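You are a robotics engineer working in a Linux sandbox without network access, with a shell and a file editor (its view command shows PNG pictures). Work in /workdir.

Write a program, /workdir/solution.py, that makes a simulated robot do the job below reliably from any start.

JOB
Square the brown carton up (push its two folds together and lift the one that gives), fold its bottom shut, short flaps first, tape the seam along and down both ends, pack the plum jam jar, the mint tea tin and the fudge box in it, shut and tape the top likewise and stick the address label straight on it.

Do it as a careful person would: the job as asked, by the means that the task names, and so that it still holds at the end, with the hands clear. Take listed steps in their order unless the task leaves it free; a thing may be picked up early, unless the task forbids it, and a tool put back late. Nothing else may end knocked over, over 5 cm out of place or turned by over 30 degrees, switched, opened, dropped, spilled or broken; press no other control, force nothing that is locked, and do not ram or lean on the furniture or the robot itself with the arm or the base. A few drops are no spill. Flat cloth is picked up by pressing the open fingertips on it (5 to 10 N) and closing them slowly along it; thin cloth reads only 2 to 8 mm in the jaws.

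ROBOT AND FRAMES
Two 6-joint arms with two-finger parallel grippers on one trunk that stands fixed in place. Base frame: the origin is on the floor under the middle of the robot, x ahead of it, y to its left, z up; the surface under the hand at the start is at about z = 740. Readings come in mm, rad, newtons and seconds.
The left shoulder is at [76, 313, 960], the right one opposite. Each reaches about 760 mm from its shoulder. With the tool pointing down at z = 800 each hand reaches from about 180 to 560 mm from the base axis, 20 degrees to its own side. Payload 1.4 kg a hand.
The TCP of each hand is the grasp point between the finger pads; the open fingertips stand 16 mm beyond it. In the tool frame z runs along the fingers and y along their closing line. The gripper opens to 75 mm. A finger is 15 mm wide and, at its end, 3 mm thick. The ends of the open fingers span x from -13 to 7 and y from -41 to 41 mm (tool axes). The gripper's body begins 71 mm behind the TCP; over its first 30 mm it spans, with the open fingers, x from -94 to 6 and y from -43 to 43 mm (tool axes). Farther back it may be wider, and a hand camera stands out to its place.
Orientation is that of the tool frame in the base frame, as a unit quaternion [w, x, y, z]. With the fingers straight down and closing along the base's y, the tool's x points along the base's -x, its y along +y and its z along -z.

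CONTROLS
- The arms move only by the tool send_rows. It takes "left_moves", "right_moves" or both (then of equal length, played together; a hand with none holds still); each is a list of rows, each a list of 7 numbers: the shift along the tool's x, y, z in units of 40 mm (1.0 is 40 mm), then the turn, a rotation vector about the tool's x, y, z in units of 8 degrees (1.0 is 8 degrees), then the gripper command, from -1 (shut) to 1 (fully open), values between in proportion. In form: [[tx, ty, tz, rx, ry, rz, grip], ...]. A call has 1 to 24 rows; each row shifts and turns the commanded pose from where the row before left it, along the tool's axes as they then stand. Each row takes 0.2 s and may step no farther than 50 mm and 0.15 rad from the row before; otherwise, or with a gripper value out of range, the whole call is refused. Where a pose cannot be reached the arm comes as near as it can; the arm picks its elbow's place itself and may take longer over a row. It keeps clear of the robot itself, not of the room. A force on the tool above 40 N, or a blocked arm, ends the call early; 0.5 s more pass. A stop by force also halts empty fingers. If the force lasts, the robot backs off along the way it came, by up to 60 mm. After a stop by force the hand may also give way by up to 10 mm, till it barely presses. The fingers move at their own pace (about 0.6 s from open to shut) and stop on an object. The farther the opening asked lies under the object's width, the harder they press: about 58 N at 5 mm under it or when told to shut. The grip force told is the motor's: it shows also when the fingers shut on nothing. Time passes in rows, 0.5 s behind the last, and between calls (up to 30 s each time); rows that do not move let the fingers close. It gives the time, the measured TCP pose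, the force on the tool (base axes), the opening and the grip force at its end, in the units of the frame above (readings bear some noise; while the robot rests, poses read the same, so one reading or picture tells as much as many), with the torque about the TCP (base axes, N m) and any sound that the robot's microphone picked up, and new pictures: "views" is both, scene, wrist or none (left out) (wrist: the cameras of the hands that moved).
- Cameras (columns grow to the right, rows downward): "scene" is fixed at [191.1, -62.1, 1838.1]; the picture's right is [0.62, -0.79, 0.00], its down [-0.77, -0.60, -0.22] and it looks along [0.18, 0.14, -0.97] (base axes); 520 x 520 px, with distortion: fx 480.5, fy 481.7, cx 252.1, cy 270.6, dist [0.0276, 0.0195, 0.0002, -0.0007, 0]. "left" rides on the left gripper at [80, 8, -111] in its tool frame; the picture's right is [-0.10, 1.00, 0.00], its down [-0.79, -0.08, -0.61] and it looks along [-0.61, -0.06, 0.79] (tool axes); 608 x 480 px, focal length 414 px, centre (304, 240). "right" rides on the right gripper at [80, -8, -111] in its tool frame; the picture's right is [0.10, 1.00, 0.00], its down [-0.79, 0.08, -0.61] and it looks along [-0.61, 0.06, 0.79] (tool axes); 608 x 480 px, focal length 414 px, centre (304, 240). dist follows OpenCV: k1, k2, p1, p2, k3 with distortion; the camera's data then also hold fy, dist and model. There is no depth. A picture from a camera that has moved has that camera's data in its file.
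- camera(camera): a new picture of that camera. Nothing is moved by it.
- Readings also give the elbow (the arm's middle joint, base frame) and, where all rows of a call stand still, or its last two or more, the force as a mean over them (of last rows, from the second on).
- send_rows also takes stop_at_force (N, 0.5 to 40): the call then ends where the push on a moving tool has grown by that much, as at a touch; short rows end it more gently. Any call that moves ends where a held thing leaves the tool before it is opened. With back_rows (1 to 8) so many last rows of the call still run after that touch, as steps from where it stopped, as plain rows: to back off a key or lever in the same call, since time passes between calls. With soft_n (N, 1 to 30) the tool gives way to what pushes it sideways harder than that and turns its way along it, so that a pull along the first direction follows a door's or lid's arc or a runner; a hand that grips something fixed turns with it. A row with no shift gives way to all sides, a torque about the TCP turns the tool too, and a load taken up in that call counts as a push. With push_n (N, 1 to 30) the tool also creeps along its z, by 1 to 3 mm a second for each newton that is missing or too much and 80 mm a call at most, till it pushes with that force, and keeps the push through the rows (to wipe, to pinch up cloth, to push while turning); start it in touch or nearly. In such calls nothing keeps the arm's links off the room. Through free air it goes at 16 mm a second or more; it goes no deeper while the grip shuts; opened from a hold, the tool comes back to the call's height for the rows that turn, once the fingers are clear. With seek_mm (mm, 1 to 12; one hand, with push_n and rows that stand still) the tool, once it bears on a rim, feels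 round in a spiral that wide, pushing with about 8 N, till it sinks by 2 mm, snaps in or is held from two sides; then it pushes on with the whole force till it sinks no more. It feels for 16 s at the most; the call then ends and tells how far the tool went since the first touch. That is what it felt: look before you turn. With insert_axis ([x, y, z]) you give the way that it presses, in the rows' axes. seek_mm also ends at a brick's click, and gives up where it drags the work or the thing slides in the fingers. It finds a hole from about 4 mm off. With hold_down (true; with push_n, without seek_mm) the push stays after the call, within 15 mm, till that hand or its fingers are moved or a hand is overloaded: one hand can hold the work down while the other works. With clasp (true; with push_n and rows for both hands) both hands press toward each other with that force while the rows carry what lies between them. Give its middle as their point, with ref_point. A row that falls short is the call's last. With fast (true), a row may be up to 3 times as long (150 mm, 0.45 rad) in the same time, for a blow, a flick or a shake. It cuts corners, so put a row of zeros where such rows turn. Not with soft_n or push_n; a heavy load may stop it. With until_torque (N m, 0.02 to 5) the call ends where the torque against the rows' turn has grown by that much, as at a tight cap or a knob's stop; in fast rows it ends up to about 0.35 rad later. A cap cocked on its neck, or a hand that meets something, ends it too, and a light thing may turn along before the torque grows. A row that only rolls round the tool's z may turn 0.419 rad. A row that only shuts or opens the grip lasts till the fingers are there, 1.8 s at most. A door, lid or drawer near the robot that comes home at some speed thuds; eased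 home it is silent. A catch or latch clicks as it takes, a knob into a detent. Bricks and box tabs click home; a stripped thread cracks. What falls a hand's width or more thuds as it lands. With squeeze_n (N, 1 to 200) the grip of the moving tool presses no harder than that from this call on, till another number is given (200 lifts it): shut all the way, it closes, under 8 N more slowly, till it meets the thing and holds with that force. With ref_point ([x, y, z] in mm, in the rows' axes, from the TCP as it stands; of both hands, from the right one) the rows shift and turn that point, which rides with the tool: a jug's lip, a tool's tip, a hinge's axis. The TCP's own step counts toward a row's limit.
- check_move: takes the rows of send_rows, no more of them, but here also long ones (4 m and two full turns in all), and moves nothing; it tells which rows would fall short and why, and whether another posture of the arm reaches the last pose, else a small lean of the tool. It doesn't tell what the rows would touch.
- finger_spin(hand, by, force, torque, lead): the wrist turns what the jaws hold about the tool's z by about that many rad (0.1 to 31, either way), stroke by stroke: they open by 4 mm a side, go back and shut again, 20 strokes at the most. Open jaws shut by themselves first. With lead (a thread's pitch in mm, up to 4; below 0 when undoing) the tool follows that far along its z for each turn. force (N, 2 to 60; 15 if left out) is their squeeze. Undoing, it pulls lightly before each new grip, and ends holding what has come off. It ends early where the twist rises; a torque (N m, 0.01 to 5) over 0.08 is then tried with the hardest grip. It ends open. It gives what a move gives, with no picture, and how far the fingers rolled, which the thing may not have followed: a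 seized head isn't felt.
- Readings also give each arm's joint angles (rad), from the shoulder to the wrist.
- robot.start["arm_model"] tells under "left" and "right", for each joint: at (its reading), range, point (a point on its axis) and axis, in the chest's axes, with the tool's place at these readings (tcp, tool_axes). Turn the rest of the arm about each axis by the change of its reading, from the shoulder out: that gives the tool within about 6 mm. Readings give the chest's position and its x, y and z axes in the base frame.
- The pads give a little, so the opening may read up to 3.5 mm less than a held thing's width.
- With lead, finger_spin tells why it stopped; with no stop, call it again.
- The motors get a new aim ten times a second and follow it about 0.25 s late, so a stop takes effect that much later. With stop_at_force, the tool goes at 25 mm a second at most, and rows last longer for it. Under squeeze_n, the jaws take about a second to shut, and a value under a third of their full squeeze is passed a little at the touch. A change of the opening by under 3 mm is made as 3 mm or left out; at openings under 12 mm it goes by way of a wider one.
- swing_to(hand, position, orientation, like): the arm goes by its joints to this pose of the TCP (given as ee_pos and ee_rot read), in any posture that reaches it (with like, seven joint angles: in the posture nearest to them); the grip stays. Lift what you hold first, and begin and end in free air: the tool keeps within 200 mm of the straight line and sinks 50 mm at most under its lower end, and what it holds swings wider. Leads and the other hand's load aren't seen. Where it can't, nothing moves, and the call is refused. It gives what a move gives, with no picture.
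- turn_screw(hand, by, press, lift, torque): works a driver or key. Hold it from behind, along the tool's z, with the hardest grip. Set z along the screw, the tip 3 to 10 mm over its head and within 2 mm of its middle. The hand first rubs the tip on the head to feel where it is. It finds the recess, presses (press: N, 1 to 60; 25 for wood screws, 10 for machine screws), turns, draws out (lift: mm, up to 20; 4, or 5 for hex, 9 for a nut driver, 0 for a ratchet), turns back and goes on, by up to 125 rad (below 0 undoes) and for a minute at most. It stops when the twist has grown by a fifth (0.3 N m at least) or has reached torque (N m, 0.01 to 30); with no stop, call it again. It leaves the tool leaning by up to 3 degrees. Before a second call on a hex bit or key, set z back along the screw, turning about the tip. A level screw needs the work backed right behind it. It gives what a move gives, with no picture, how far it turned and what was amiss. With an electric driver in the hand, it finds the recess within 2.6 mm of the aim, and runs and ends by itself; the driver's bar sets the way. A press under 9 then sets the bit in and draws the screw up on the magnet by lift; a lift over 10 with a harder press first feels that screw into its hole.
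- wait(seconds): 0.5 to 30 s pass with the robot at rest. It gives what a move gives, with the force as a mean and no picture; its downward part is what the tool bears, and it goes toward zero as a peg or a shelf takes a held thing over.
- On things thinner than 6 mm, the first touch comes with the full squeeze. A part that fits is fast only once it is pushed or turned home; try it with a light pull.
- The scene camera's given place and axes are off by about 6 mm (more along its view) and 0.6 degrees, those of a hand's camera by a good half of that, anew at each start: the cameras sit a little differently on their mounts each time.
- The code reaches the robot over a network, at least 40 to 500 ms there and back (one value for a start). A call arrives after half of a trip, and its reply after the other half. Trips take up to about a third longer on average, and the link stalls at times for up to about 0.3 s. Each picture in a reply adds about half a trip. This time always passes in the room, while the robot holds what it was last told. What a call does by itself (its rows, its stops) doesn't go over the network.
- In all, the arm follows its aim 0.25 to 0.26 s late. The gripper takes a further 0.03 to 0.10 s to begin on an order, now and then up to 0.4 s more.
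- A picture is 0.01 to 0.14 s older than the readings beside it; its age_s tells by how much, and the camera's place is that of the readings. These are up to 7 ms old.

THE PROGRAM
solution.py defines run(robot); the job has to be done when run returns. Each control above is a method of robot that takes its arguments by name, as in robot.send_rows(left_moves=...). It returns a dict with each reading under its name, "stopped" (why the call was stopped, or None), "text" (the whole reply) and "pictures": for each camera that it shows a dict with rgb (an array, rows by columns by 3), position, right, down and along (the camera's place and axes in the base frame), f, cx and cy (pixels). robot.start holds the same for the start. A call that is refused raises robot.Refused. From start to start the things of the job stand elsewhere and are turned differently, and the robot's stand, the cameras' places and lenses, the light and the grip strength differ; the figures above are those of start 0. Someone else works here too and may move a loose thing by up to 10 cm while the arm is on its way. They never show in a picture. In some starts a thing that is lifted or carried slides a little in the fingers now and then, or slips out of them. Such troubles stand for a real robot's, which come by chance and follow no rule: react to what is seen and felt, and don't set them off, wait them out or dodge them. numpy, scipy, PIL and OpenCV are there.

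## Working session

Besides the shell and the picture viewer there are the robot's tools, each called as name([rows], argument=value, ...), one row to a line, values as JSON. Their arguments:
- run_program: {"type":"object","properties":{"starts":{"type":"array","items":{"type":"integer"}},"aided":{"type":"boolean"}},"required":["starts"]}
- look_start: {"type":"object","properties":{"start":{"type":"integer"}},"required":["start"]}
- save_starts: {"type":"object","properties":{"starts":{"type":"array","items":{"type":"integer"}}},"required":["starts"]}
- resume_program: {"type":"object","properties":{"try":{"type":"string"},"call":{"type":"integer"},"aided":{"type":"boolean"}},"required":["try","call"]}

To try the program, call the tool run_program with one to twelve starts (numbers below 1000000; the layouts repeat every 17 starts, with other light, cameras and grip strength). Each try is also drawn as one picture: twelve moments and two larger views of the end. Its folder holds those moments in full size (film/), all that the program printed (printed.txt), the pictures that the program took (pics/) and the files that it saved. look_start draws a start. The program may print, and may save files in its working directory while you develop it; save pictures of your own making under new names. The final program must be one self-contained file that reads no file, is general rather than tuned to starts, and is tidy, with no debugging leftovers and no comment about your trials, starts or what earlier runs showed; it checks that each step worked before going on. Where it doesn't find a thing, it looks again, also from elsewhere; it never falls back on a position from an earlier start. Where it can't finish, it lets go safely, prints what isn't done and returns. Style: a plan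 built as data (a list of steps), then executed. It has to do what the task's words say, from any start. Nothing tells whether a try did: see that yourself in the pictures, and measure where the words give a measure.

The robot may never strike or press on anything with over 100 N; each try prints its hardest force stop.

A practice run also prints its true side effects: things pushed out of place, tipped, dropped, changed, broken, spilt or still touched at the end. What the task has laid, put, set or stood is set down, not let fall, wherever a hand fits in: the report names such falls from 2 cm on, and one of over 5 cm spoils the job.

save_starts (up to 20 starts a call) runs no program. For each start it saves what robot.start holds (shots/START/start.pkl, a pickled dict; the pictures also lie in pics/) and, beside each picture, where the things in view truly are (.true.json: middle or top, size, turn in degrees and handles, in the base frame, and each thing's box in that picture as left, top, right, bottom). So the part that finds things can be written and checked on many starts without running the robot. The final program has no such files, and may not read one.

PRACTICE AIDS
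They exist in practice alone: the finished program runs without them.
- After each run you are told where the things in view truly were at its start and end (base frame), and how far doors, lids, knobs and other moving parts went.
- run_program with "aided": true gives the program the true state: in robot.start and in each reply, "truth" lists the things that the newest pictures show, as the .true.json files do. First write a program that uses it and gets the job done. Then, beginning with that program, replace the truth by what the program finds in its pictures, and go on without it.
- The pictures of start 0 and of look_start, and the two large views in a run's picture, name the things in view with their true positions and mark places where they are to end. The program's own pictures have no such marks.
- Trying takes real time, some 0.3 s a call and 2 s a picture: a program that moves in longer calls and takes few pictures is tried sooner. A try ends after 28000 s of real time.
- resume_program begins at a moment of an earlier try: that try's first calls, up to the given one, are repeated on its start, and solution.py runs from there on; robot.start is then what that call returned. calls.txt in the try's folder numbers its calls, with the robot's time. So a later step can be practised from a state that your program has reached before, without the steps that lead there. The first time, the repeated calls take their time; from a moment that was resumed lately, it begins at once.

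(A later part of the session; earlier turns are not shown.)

```bash
cd /workdir && wc -l src/*.py exp/*.py tools/* | tail -80 && cat exp/aid.py exp/dev.py exp/all.py exp/r.py
```

```text
   176 src/flaps.py
   104 src/gun.py
   193 src/job.py
   227 src/kin.py
    68 src/label.py
   162 src/pack.py
    86 src/see.py
   161 src/square.py
    43 src/survey.py
   102 src/tape.py
   130 src/turn.py
   168 src/watch.py
    93 exp/aid.py
     1 exp/all.py
   121 exp/base.py
    25 exp/c1.py
     6 exp/chest.py
    74 exp/dev.py
    65 exp/e1.py
    31 exp/e2.py
    20 exp/e3.py
    24 exp/e4.py
    16 exp/e5.py
    12 exp/e6.py
    25 exp/e7.py
    20 exp/e8.py
    17 exp/e9.py
     8 exp/f1.py
    13 exp/g1.py
    19 exp/g2.py
    15 exp/k1.py
    15 exp/k2.py
     8 exp/k3.py
    12 exp/k4.py
    17 exp/l1.py
    21 exp/l2.py
    15 exp/l3.py
    14 exp/l4.py
    21 exp/p1.py
    14 exp/p2.py
    16 exp/p3.py
    27 exp/probe.py
    32 exp/q1.py
    23 exp/q2.py
    21 exp/q3.py
    37 exp/q4.py
    35 exp/q5.py
    12 exp/q6.py
     6 exp/q7.py
     1 exp/r.py
     3 exp/s1.py
     9 exp/t1.py
     8 exp/t2.py
    12 exp/t3.py
     0 exp/tapeaid.py
    10 exp/u1.py
    18 exp/u2.py
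    27 exp/u3.py
    11 exp/v1.py
     6 tools/b
    54 tools/ba.py
     4 tools/build.sh
    24 tools/calcheck.py
    71 tools/common.py
    18 tools/crop.py
    34 tools/dry
    21 tools/ev_carton.py
     2 tools/last
    15 tools/mont.py
     2 tools/o
    18 tools/ortho.py
    14 tools/rel.py
     3 tools/s
     8 tools/short.py
    12 tools/show_carton.py
     5 tools/sub.py
    10 tools/tips.py
    73 tools/truth.pkl
    11 tools/undef.py
  4056 total

# ---- truth stand-ins and data collection
DRY_=lambda: globals().get('DRY')
def all_truth(job):
    t={x['name']:x for x in job.robot.start.get('truth',[])}
    for e in job.robot.log:
        for x in e['r'].get('truth',[]): t[x['name']]=x
    return t
def recent_truth(job,n):
    return {x['name']:x for e in job.robot.log[-n:] for x in e['r'].get('truth',[])}
def true_carton(t,old=None):
    W=['front','right','back','left']; fl=np.zeros(8) if old is None else old[1].copy(); sh=2.0 if old is None else old[0]; A=[];B=[]
    for n,e in t.items():
        w=n.split()[2:]
        if not n.startswith('brown carton') or 'now' not in e: continue
        if w[1]=='wall': sh=180-e['now'] if w[0]=='back' else e['now']
        else: fl[W.index(w[0])+4*(w[1]=='top')]=e['now']
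    S=Carton(np.eye(4),sh,fl).shapes()
    for n,e in t.items():
        w=n.split()[2:]
        if not n.startswith('brown carton') or w==['inside']: continue
        k=0 if not w else W.index(w[0])+{'wall':0,'bottom':4,'top':8}[w[1]]
        A.append(S[k].T[:3,3]); B.append(e['centre'])
        if 'axis' in e and k>3: A.append(Carton(np.eye(4),sh,fl).frames()[k,:3,3]); B.append(e['pivot'])
    A,B=np.array(A),np.array(B,float); R=Rotation.align_vectors(B-B.mean(0),A-A.mean(0))[0].as_matrix()
    return pose(B.mean(0)-R@A.mean(0),R),sh,fl
def carton_of(job,t):
    T,sh,fl=true_carton(t,getattr(job,'_tc',None)); job._tc=(sh,fl)
    V=[Carton(T,sh,fl),Carton(T@turned(rx(180)),180-sh,fl[[6,5,4,7,2,1,0,3]])]
    V+=[Carton(c.T@turned(rz(180)),c.shear,c.flaps[[2,3,0,1,6,7,4,5]]) for c in V]
    return min(V,key=lambda c:gap(c.T,job.carton.T)[1])
def cstr(c): return ' '.join(f"at {c.T[:3,3].round()} x{(c.T[:3,0]*100).round()} z{(c.T[:3,2]*100).round()} sh{c.shear:.0f} fl{c.flaps.astype(int)}".replace('.','').split())
def peek(job,cams=('scene',),say=True):
    t={}
    for c in cams: t.update(truth(job,c))
    c=carton_of(job,t)
    if say: print('  ',job.robot.n,cstr(c))
    return c
def keep(job,kind,**d):
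    os.makedirs('data',exist_ok=True)
    with open(f'data/{job.robot.n:04d}_{kind}.pkl','wb') as f: _P(f).dump(dict(d,step=getattr(job,'_what',''),things=job.things,places=dict(job.places),poses={h:a.pose for h,a in job.arms.items()}))
def true_places(t):
    P={n:vec(*t[n]['centre'][:2],t[n]['yaw']) for n in (FUDGE,JAR,TIN) if n in t}
    if 'gift tray' in t: P['tray']=vec(*t['gift tray']['centre'][:2],t['gift tray']['yaw'])
    if 'address label' in t: e=t['address label']; P['feeder']=vec(*apply(flat(*e['centre'][:2],e['yaw']+90),-57*X)[:2],e['yaw']+90)
    if 'blue tape gun' in t: e=t['blue tape gun']; P['gun']=vec(*e['handles'][0][:2],e['yaw'])
    return P
def miss(job,name):
    p=true_places(all_truth(job)).get(name)
    if p is None or name not in job.places: return ''
    e=job.places[name]-p; e[2]=wrap(e[2],180)*(name not in(JAR,TIN)); return e
def _logged(f):
    def g(job,*a,**k):
        r=f(job,*a,**k); name=[x for x in a if isinstance(x,str) and x in KINDS][0]
        if f.__name__=='locate' and len(a[1])<5: keep(job,'locate',views=a[1],name=name,truth=all_truth(job),ok=r,centre=a[2])
        print('    ',job.robot.n,f.__name__,name,r,job.places.get(name),'err',miss(job,name)); return r
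    return g
locate,see_near=_logged(locate),_logged(see_near)
_look=Body.look
def look(job,camera):
    v=_look(job,camera); job.robot.views=job.robot.__dict__.get('views',[])[-4:]+[v]; return v
Body.look=look
_see_near=see_near
def see_near(job,hand,name):
    before=job.places[name]; r=_see_near(job,hand,name); keep(job,'near',views=job.robot.views[-1:],name=name,before=before,truth=recent_truth(job,1)); return r
def see_carton(job):
    if getattr(job,'_seen',0)==job.robot.n: return
    clear_hands(job); views=[job.look(c) for c in ('scene',*HANDS)]; t=recent_truth(job,3); c=carton_of(job,t)
    keep(job,'carton',views=views,expected=job.carton,true=c,truth=t,holds=job.arms['right'].holds); print('    ',job.robot.n,cstr(c)); job.expect(c); job._seen=job.robot.n
    for n,g in job.goods.items():
        if g.packed and n in t and 'pack' in job._what: print('      ',n,apply(inv(c.T),t[n]['centre']),'tilt',t[n].get('tilt'))
def see_gun_in_hand(job):
    G=job.arms['right'].pose@job.gun_in_hand; views=[job.look('right'),job.look('scene')]
    for yaw in (-70,-25):
        with contextlib.suppress(Failed): views.append(job.look_at('left',apply(G,ROLLER/2+ROLL/2),300,yaw,30))
    t=recent_truth(job,9).get('blue tape gun'); keep(job,'gunheld',views=views,G=G,truth=t,carton=job.carton)
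    h,c=apply(inv(G),t['handles'][0][:3]),apply(inv(G),t['centre'])-(93.5,16,0); d=c+(c-h)*1.4
    print('     gun off handle',h,'centre',c,'roller',d); job.gun_in_hand=job.gun_in_hand@pose(d*(0.7,0.7,0.8))
def see_goods_in_hand(job,hand,goods):
    v=job.look(hand); t=recent_truth(job,1).get(goods.name); F=job.arms[hand].pose@inv(goods.grasp)
    keep(job,'goodsheld',views=[v],name=goods.name,F=F,truth=t,carton=job.carton)
    if t: print('     held',goods.name,apply(inv(F),t['centre'])-goods.size[2]/2*Z,'tilt',t.get('tilt'),'w',job.arms[hand].width)
def main(job):
    first=getattr(job,'_next',0)
    for n,step in list(enumerate(PLAN))[first:globals().get('LAST',99)]:
        if step.look and step.look.__name__=='see_carton': step=step._replace(look=see_carton)
        job._what=step.what; n0=job.robot.n; print(f'-- {n} {step.what}')
        try: carry_out(job,step)
        except Failed as e: print('GAVE UP',e); return
        job._next=n+1
        if n==1: keep(job,'survey',views=job.views,points=job.points,truth=all_truth(job)); job.views=[]
        if job.robot.n>n0: mark(job,str(n+1))
JOB=Job

# ================================================================ development only
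import pickle, json, os, time, traceback
np.set_printoptions(precision=1,suppress=True,linewidth=170)
_log=open('out.txt','w')
def print(*a): _log.write(' '.join(str(x) for x in a)+'\n'); _log.flush()
RESUME=None
_tr=open('trace.txt','w')
class Spy:
    def __init__(s,robot,n): s.robot=robot; s.start=robot.start; s.n=n; s.log=[]; s.Refused=robot.Refused; s.last=robot.start
    def __getattr__(s,name):
        def f(**kw):
            r=getattr(s.robot,name)(**kw); s.n+=1; s.last=r
            s.log.append(dict(n=s.n,name=name,r={k:v for k,v in r.items() if k!='pictures'}))
            if 'left_joint angles' in r and s.job:
                import sys; fr=sys._getframe(1)
                while fr.f_code.co_name in('call','move','grip','grasp','ease','<dictcomp>'): fr=fr.f_back
                o=f'{s.n} {fr.f_code.co_name}:{fr.f_lineno} t{r["time_s"]:.0f}'
                for h,a in s.job.arms.items():
                    a.read(r)
                    if h+'_moves' in kw or kw.get('hand')==h or name=='wait': o+=f' {h[0]} {apply(a.pose,TOE)} F{a.effort(TOE)} w{a.width:.0f}'
                s.log[-1]['order']={h:(ik(h,a.command),a.heading.copy(),ik(h,a.aim)-a.offset) for h,a in s.job.arms.items()}
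                _tr.write(' '.join(o.split())+'\n'); _tr.flush()
            if r.get('stopped'): print('  STOP',s.n,r['stopped'][:150])
            for l in r.get('text','').split('\n')[1:]:
                if ':' not in l[:50] and l.strip() or 'sound' in l or 'heard' in l: print('  NOTE',s.n,l[:150])
            return r
        return f
class _P(pickle.Pickler):
    def reducer_override(s,o):
        if isinstance(o,type) and globals().get(o.__name__) is o and o.__module__==Spy.__module__: return (_cls,(o.__name__,))
        return NotImplemented
    def persistent_id(s,o): return '_cls' if o is _cls else None
def _cls(n): return globals()[n]
class _U(pickle.Unpickler):
    def persistent_load(s,p): return _cls
def mark(job,name):
    d=dict(job.__dict__); d.pop('robot'); d['_base']=dict(BASE_SHIFT)
    with open(f'state_{name}.pkl','wb') as f: _P(f).dump((job.robot.n,d))
    print('== mark',name,'call',job.robot.n,'t',[e['r']['time_s'] for e in [{'r':{'time_s':0}}]+job.robot.log if 'time_s' in e['r']][-1],'real %.0f'%(time.time()-_t0))
def _rundir(run):
    import glob
    n,_,s=str(run).partition('_')
    return glob.glob(f'/workdir/runs/{int(n):03d}_'+(f'start{s}' if s else '*'))[0]
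def load_state(run,name):
    return _U(open(_rundir(run)+f'/state_{name}.pkl','rb')).load()
def call_time(run,name):
    return float(re.search(r'== mark %s call \d+ t (\S+)'%name,open(_rundir(run)+'/out.txt').read())[1])
_t0=time.time()
def show(job,*hs):
    for h in hs or HANDS:
        a=job.arms[h]; print('  ',job.robot.n,h[0],'tip',a.tip,'e',a.pose[:3,3]-a.aim[:3,3],rotvec(a.pose[:3,:3]@a.aim[:3,:3].T),'F',a.effort(),'w',a.width)
def truth(job,cam='scene'):
    return {t['name']:t for t in job.call('camera',camera=cam).get('truth',[])}
def angles(t):
    o=[]
    for n,e in t.items():
        if n=='brown carton': o.append('C%s y%s t%s'%([int(x) for x in e['centre']],e['yaw'],e['tilt']))
        elif n.startswith('brown carton') and 'now' in e and (abs(e['now'])>3 or 'wall' in n) and n[13:]!='back wall': o.append(''.join(w[0] for w in n.split()[2:])+'=%d'%e['now'])
    print('     A',' '.join(sorted(o)))
def run(robot):
    job=JOB(robot); job.robot=Spy(robot,0); job.robot.job=job
    if RESUME:
        job.robot.n,d=load_state(*min(RESUME,key=lambda r:abs(call_time(*r)-robot.start['time_s']))); job.__dict__.update(d); BASE_SHIFT.update(d['_base'])
        for n,g in getattr(job,'goods',{}).items(): g.opening=g.size[1]+19
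    try: main(job)
    except Exception: print(traceback.format_exc()[-900:])
    finally: pickle.dump(job.robot.log,open('log.pkl','wb'))
JOB=Body
def step(f,job,*a):
    try: return f(job,*a)
    except Failed as e:
        if not globals().get('DRY'): raise
        print('# dry',f.__name__,e)

RESUME=[('87_6','17')]
```

```bash
cd /workdir && cat src/job.py src/watch.py
```

```text
# ---------------------------------------------------------------- the job

class Job(Body):
    """The robot, and what it has seen of the things and done with them."""

    def __init__(self, robot):
        super().__init__(robot)
        self.places, self.taping_places = {}, {}
        self.goods = {goods.name: goods for goods in goods_to_pack()}
        self.points = self.carton = self.seen = self.seen_at = self.gun_home = self.label = None
        self.gun_in_hand = inv(TAPING_GRASP)

    def level(self, place):
        """The height that a thing stands at: the tray's floor or the table."""
        inside = "tray" in self.places and np.all(abs(apply(inv(flat(*self.places["tray"])), vec(*place[:2], 0))[:2]) < (95, 80))
        return TABLE + 4 * inside

    def frame(self, name):
        return flat(*self.places[name], self.level(self.places[name]) if name in self.goods else TABLE)

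    def put(self, name, place):
        self.places[name] = place
        F = self.frame(name)
        if name == "table":
            self.table = np.float32(apply(F, TABLE_OUTLINE)[:, :2])
        else:
            self.things[name] = [Balls(placed(lying_gun(place), GUN_BALLS))] if name == "gun" else KINDS[name].shapes(F)
        if name == "feeder":
            self.things["label"] = [Box(F @ pose(LABEL_OUTLINE.mean(0)), (*LABEL, 8))]

    def expect(self, carton):
        self.carton, self.things["carton"] = carton, carton.shapes()

    def back_off(self, hand):
        """Withdraw a hand from whatever it has come near to."""
        arm = self.arms[hand]
        if not arm.holds and self.room(hand, arm.q, arm.width) < 15:
            ways = unit(np.array([Z, -arm.pose[:3, 2], Z - arm.pose[:3, 2]]))
            q = ik(hand, shifted(arm.pose, ways[:, None] * vec(15, 30, 45)[:, None]))
            room = self.room(hand, q, arm.width).sum(1) - 999 * (margin(q).min(1) < 0)
            self.move(step=10, **{hand: shifted(arm.pose, 45 * ways[room.argmax()])})


def places_near(wish, *ranges):
    return nearest(grid(*ranges).T, wish, (1, 1, 2.5))


def plan_squaring(job, place):
    job.need_room(lying(place, 2).shapes(), 10)
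    plan_loosening(job, lying(place, 2))
    plan_pushing(job, lying(place, 12))
    plan_setting(job, lying(place, 50))
    plan_standing_up(job, lying(place + (0, 8, -5), 92), (430, 50, -10))


def spare(job, plan, *args):
    """How much reach and room a plan has to spare; 0 is plenty."""
    job.worth = 0
    return job.worth if can(plan, job, *args) else -np.inf


def draw_carton_near(job):
    def plan(place):
        plan_squaring(job, place)
        plan_slide(job, job.carton, place)

    places = places_near((420, 50, -5), range(380, 501, 15), range(-40, 185, 15), range(-28, 21, 8))
    places = [place for place in places if can(job.need_room, lying(place, 2).shapes() + lying(place, FULLY_BENT).shapes(), 10)]
    here = spare(job, plan_squaring, job.carton.base())
    if here < -3:
        place = job.best_place(places, plan, 14)
        if spare(job, plan_squaring, place) > here + 1:
            slide(job, place)


def shut(place, below):
    return Carton(upright(place, below), 90, [48, 90, 48, 90] + [90 * below] * 4)


def taping_places(job, below):
    """Where the carton is best taped, standing on its open flaps or on its bottom; a good place has good ones round it."""
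    if below not in job.taping_places:
        axes = range(395, 546, 15), range(-30, 96, 25), range(-32, 1, 6)
        places = grid(*axes).T
        worths = np.maximum([spare(job, plan_gun_run, shut(place, below)) for place in places], -5)
        around = uniform_filter(worths.reshape([len(axis) for axis in axes]), 3, mode="nearest").ravel() - worths
        hopes = worths + around / 2 - norm((places - (470, 20, -15)) / (400, 150, 25))
        first = np.argsort(-hopes)[:16]
        worths = around[first] / 2 + [spare(job, plan_taping, shut(place, below)) for place in places[first]]
        job.taping_places[below] = places[first[np.argsort(-worths)]][:np.isfinite(worths).sum()]
    return job.taping_places[below]


def stand_carton_up(job):
    places = [*taping_places(job, False)[:6], *places_near((430, 40, -10), range(390, 481, 30), range(10, 101, 30), (-20, 0, 20))]
    stand_up(job, job.best_place(places, lambda place: plan_standing_up(job, job.carton, place), 3))


def bring_to_gun(job):
    places, here = taping_places(job, job.carton.taped), spare(job, plan_taping, job.carton)
    if here < -2 and len(places) and spare(job, plan_taping, shut(places[0], job.carton.taped)) > here + 1:
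        shift_carton(job, places, CARTON_WEIGHT + sum(goods.weight for goods in job.goods.values() if goods.packed))


def packing_places(job):
    def plan(job, place):
        carton = Carton(upright(place, True), 90, [0] * 4 + [90] * 4)
        job.need_room(carton.shapes(), 15)
        for goods in job.goods.values():
            job.best_of(lambda hand, grasp: plan_put_in(job, hand, goods, carton, grasp), itertools.product(HANDS, goods.grasps), 1)

    places = [*taping_places(job, True)[:6], *places_near((450, 30, -15), range(410, 491, 20), (10, 30, 50), (-20, -10))]
    return list(itertools.islice((place for place in places if can(plan, job, place)), 8))


def fold_second_long_flap(job):
    fold_flap(job, 0 if job.carton.flaps[0] < job.carton.flaps[2] else 2)


def tape(job):
    if not job.holder("gun"):
        take_gun(job)
    tape_seam(job)


def stick_label(job):
    if not job.holder("label"):
        peel_label(job)
    lay_label(job)
    press_label(job)


def clear_hands(job):
    for hand in HANDS:
        job.park(hand)


Step = collections.namedtuple("Step", "what do look done tries", defaults=(None, None, 3))


def closing(end):
    """The steps that shut and tape the end of the carton that is up."""
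    return [
        Step(f"fold the {end}'s near short flap", lambda job: fold_flap(job, 3), see_carton, lambda job: job.carton.flaps[3] > 35),
        Step(f"crease the {end}'s near short flap", lambda job: crease_flap(job, 3), see_carton, lambda job: job.carton.flaps[3] > 72),
        Step(f"fold the {end}'s far short flap", lambda job: fold_flap(job, 1), see_carton, lambda job: job.carton.flaps[1] > 35),
        Step(f"fold the {end}'s first long flap", lambda job: fold_first_long_flap(job, 1), see_carton,
             lambda job: job.carton.flaps[[0, 2]].max() > 35 and job.carton.flaps[1] > 72),
        Step(f"fold the {end}'s second long flap", fold_second_long_flap, see_carton, lambda job: job.carton.flaps[[0, 2]].min() > 35),
        Step(f"bring the {end} within the tape gun's reach", bring_to_gun, see_carton, lambda job: can(plan_taping, job, job.carton)),
        Step(f"tape the {end}", tape, see_carton, lambda job: job.carton.flaps[:4].min() > 80),
        Step("lay the tape gun down", put_gun_down, None, lambda job: not job.holder("gun")),
    ]


PLAN = [
    Step("look round", survey),
    Step("find the things", find_things),
    Step("draw the flat carton within reach", draw_carton_near, see_carton, lambda job: can(plan_squaring, job, job.carton.base()), 4),
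    Step("lift the fold that gives", loosen, see_carton, lambda job: job.carton.shear > 8, 4),
    Step("push the folds together", push_folds, see_carton, lambda job: job.carton.shear > 35),
    Step("set the carton square", set_square, see_carton, lambda job: job.carton.shear > 76),
    Step("stand the carton bottom up", stand_carton_up, see_carton, lambda job: job.carton.T[2, 2] > 0.9),
    *closing("bottom"),
    Step("turn the carton on its end", lambda job: turn_on_end(job, packing_places(job)), see_carton, lambda job: job.carton.T[2, 2] < 0.5),
    Step("turn the carton open end up", lambda job: turn_open_end_up(job, packing_places(job)), see_carton, lambda job: job.carton.taped),
    *[Step(f"pack the {name}", lambda job, name=name: pack(job, name), see_carton, lambda job, name=name: job.goods[name].packed, 4)
      for name in (FUDGE, JAR, TIN)],
    *closing("top"),
    Step("put the tape gun back", put_gun_back, lambda job: find(job, "gun"), gun_is_home),
    Step("stick the label on", stick_label),
    Step("take the hands away", clear_hands, see_carton),
]


def carry_out(job, step):
    """Do a step till it is seen to have worked; one with no check has worked when nothing went wrong in it."""
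    for _ in range(step.tries):
        trouble = None
        try:
            step.do(job)
        except (Failed, job.robot.Refused) as error:
            trouble = str(error)
            print(f"trouble as I {step.what}: {trouble}")
            for hand in HANDS:
                with contextlib.suppress(Failed):
                    job.back_off(hand)
        if step.look:
            step.look(job)
        if step.done(job) if step.done else not trouble:
            return
    raise Failed(trouble or "it did not work")

# ---------------------------------------------------------------- watching the carton

PANEL_CORNERS = np.array([[(-a, 0, low), (-a, 0, high), (a, 0, high), (a, 0, low)] for a, low, high in
                          [*zip(WALL_LENGTH / 2 + 2, -HALF_DEPTH, HALF_DEPTH), *((a / 2 - BOARD, 0, FLAP) for a in np.tile(WALL_LENGTH, 2))]])
FLAP_ANGLES = np.arange(-30.0, 106, 3)


def brownness(view):
    """For each pixel, from -1 to 1, whether it shows board, which is redder in the shade."""
    red, blue, light = np.moveaxis(tints(view.rgb) - view.tint, -1, 0)
    shade = np.clip(-0.7 - light, 0, 1)
    off = np.hypot((red - 0.37 - 0.1 * shade) / (0.07 + 0.1 * shade), (blue + 0.15 + 0.3 * shade) / (0.09 + 0.3 * shade))
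    return np.float32(np.maximum(np.tanh(2 * (1.5 - off)), likeness(view, ORANGE) * 2 - 1) * view.mask)


class CartonFit:
    """The carton in its pictures. It keeps to the side that it stands on; free are x, y, yaw, shear and the upper flaps."""

    def __init__(self, views, expected, start=None):
        self.views, self.expected, self.given = views, expected, start or expected
        self.lies, self.open = abs(self.given.T[2, 1]) > 0.5, bool(self.given.T[2, 2] > 0.9)
        self.start = np.r_[self.given.base() if self.lies else (*self.given.T[:2, 3], 0), self.given.shear, self.given.flaps[:4]]
        self.browns = [cv2.resize(brownness(v), None, fx=0.25, fy=0.25, interpolation=cv2.INTER_AREA) for v in views]

    def parts(self, x):
        x = np.moveaxis(x, -1, 0)
        T = lying_pose(x[:3], x[3]) if self.lies else flat(*x[:3]) @ shifted(self.given.T, -self.given.T[:3, 3] * (1, 1, 0))
        return T, x[3], np.stack(np.broadcast_arrays(*x[4:], *self.given.flaps[4:]), -1)

    def carton(self, x):
        return Carton(*self.parts(x))

    def corners(self, x, depth=BOARD):
        T, shear, flaps = self.parts(x)
        frames = T[..., None, :, :] @ panel_frames(shear, flaps)
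        return (PANEL_CORNERS - depth * Y) @ np.swapaxes(frames[..., :3, :3], -1, -2) + frames[..., None, :3, 3]

    def outline(self, x):
        outer, inner = loop(self.corners(x)), loop(self.corners(x, 0))
        return np.concatenate([e.reshape(len(x), -1, 2, 3) for e in (outer[:, :4], outer[:, 4:, :3], inner[:, 4:, :3])], 1)

    def cover(self, x, layers=None):
        """How much brown the carton covers in the pictures, less what it covers of other colours, in dm2."""
        corners, score = self.corners(x, BOARD / 2), np.zeros(len(x))
        for view, brown in zip(self.views, layers or self.browns):
            scale = (4 * norm(self.given.T[:3, 3] - view.T[:3, 3]) / view.K[0, 0] / 100) ** 2
            for n, panels in enumerate(((view.project(corners) - 1.5) * 4).astype(np.int32)):
                filled = np.zeros_like(brown)
                for panel in panels:
                    cv2.fillConvexPoly(filled, panel, 1, shift=4)
                score[n] += scale * np.vdot(filled, brown)
        return score

    def roughly(self, reach):
        """The carton by its colour alone, and how brown it shows (up to 1)."""
        spread = vec(reach, reach, reach / 3, 30 if self.lies else 3, *[25 if self.open else 1] * 4)
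        rng, mean, cov = np.random.default_rng(2), self.start, np.diag(np.square(spread))
        for n in range(12):
            x = rng.multivariate_normal(mean, cov, 150 if n else 15 * reach)
            x[0], x[:, 3] = mean, np.maximum(x[:, 3], 2)
            best = x[np.argsort(0.02 * np.sum(((x - self.start) / spread) ** 2, 1) - self.cover(x))[:20]]
            mean, cov = best.mean(0), 0.7 * np.cov(best.T) + 0.3 * cov
        return self.carton(mean), self.cover(best[:1])[0] / (self.cover(best[:1], [abs(brown) for brown in self.browns])[0] + 0.1)

    def by_edges(self, x, spread):
        return fit_outline(self.views, self.outline, x, spread, lambda x: self.carton(x).shapes(), 9, 150)

    def flap_angle(self, x, k):
        """The angle at which a flap's edges show best, where they are in sight and no other edge runs along them."""
        options = np.tile(x, (len(FLAP_ANGLES), 1))
        options[:, 4 + k] = FLAP_ANGLES
        edges = loop(self.corners(options, BOARD / 2))
        points, tangents = along_segments(edges[:, 4 + k, :3], 7)
        others = along_segments(np.delete(edges[0], 4 + k, 0).reshape(1, -1, 2, 3), 3)[0][0]
        covers = self.carton(x).shapes(but=(4 + k,))
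        score = 30 * self.cover(options) - np.minimum(abs(FLAP_ANGLES - self.expected.flaps[k]), 20) / 7
        for view in self.views:
            seen = in_sight(view, points.reshape(-1, 3), covers).reshape(points.shape[:2])
            taken = cdist(view.project(points[seen]), view.project(np.vstack([others[in_sight(view, others, covers)], 9e3 * Z]))).min(1) < 2.5
            strength = edge_strength(view, points, tangents, 1.3)[seen] - 0.12
            score += np.bincount(np.nonzero(seen)[0], np.where(taken, np.minimum(strength, 0.04), strength), len(score))
        return FLAP_ANGLES[score.argmax()]

    def refined(self, x):
        for spread in (vec(5, 5, 2.5, 3, *[5] * 4), vec(2.5, 2.5, 1, 2, *[3] * 4)):
            for k in (0, 2, 1, 3) * self.open:
                x[4 + k] = self.flap_angle(x, k)
            x, score = self.by_edges(x, spread)
        return self.carton(x), score

    def closely(self):
        """The carton by its edges, and how well they show."""
        starts = [self.start.copy(), self.by_edges(self.start, vec(7, 7, 3, 3, *[8] * 4))[0]]
        return max(map(self.refined, starts), key=lambda option: option[1])


def see_carton(job):
    """Look at the carton from afar, then from above on both sides; it may not be as it was meant to be."""
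    if job.seen is job.carton and job.seen_at == job.moves:
        return
    clear_hands(job)
    free = [hand for hand in HANDS if not job.arms[hand].holds]
    views = [job.look(camera) for camera in ("scene", *free)]
    guesses = [job.carton] + [job.seen] * bool(abs(job.seen.T[2] - job.carton.T[2])[:3].max() > 0.5)
    for reach in (30, 70, 140):
        carton, share = max((CartonFit(views, guess).roughly(reach) for guess in guesses), key=lambda option: option[1])
        if share > 0.75:
            break
    job.expect(carton)
    middle = corners(carton).mean(0)
    for hand in free:
        with contextlib.suppress(Failed):
            views.append(job.look_at(hand, middle, 430, bearing(middle - arm_base(hand)) + 15 * SIDE[hand], 55))
    carton, score = CartonFit(views, guesses[0], carton).closely()
    if score < 0.18:
        raise Failed("the carton does not stand as it should")
    job.expect(carton)
    job.seen, job.seen_at = carton, job.moves


# ---------------------------------------------------------------- watching what is held

def drum(radius, low, high, eyes, centre=0 * X):
    """The rims of an upright cylinder, and its sides as they show from the eyes."""
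    sides = [centre + rz(bearing(eye - centre) + turn) @ X * radius for eye in eyes for turn in (-84, 84)]
    return np.vstack([loop(circle(radius, z, 24) + centre) for z in (low, high)] + [[(p + low * Z, p + high * Z) for p in sides]])


def see_held(job, hand, F, middle, yaws, edges, solid):
    """A held thing's frame in the tool's: it may have slid or swung between the pads. edges are made for the eyes."""
    T, views = job.arms[hand].pose, [job.look(hand)]
    for yaw in yaws:
        with contextlib.suppress(Failed):
            views.append(job.look_at(OTHER[hand], apply(F, middle), 290, yaw, 25))
    job.park(OTHER[hand])
    return inv(T) @ fit_held(views, T, F, edges(apply(inv(F), [v.T[:3, 3] for v in views])), solid, job.things["carton"])


def fit_held(views, T, F, edges, solid, covers):
    def frames(x):
        return T @ pose(x[..., :3], ry(x[..., 3])) @ inv(T) @ F

    x, score = fit_outline(views, lambda x: carried(frames(x), edges), np.zeros(4), vec(8, 2, 7, 4),
                           lambda x: [*covers, *solid(frames(x))], 16, 300)
    return frames(x * (score > 0.15))


def gun_edges(eyes):
    return np.vstack([drum(54.5, -25, 25, eyes, ROLL), loop(circle(37.6, 25, 24) + ROLL), drum(12, -25, 25, eyes, ROLLER)])


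def gun_solids(G):
    return [Cylinder(G @ pose(ROLL), (109, 109, 50)), Box(G @ pose((150, 5, -28)), (160, 55, 3)), Box(G @ pose(5 * X), (130, 23, 28))]


def see_gun_in_hand(job):
    arm = job.arms["right"]
    job.gun_in_hand = see_held(job, "right", arm.pose @ job.gun_in_hand, ROLL + 30 * X, (-70, -25), gun_edges, gun_solids)
    arm.load = placed(job.gun_in_hand, GUN_BALLS)


def see_goods_in_hand(job, hand, goods):
    arm = job.arms[hand]
    F, (x, y, height) = arm.pose @ inv(goods.grasp), goods.size
    held = see_held(job, hand, F, height / 2 * Z, [bearing(F[:, 0]) - 80 * SIDE[hand]],
                    lambda eyes: drum(x / 2, 0, height, eyes) if goods.round else cuboid(x, y, 0, height), lambda F: [goods.shape(F)])
    goods.grasp, arm.load = inv(held), placed(held, goods.balls())
```

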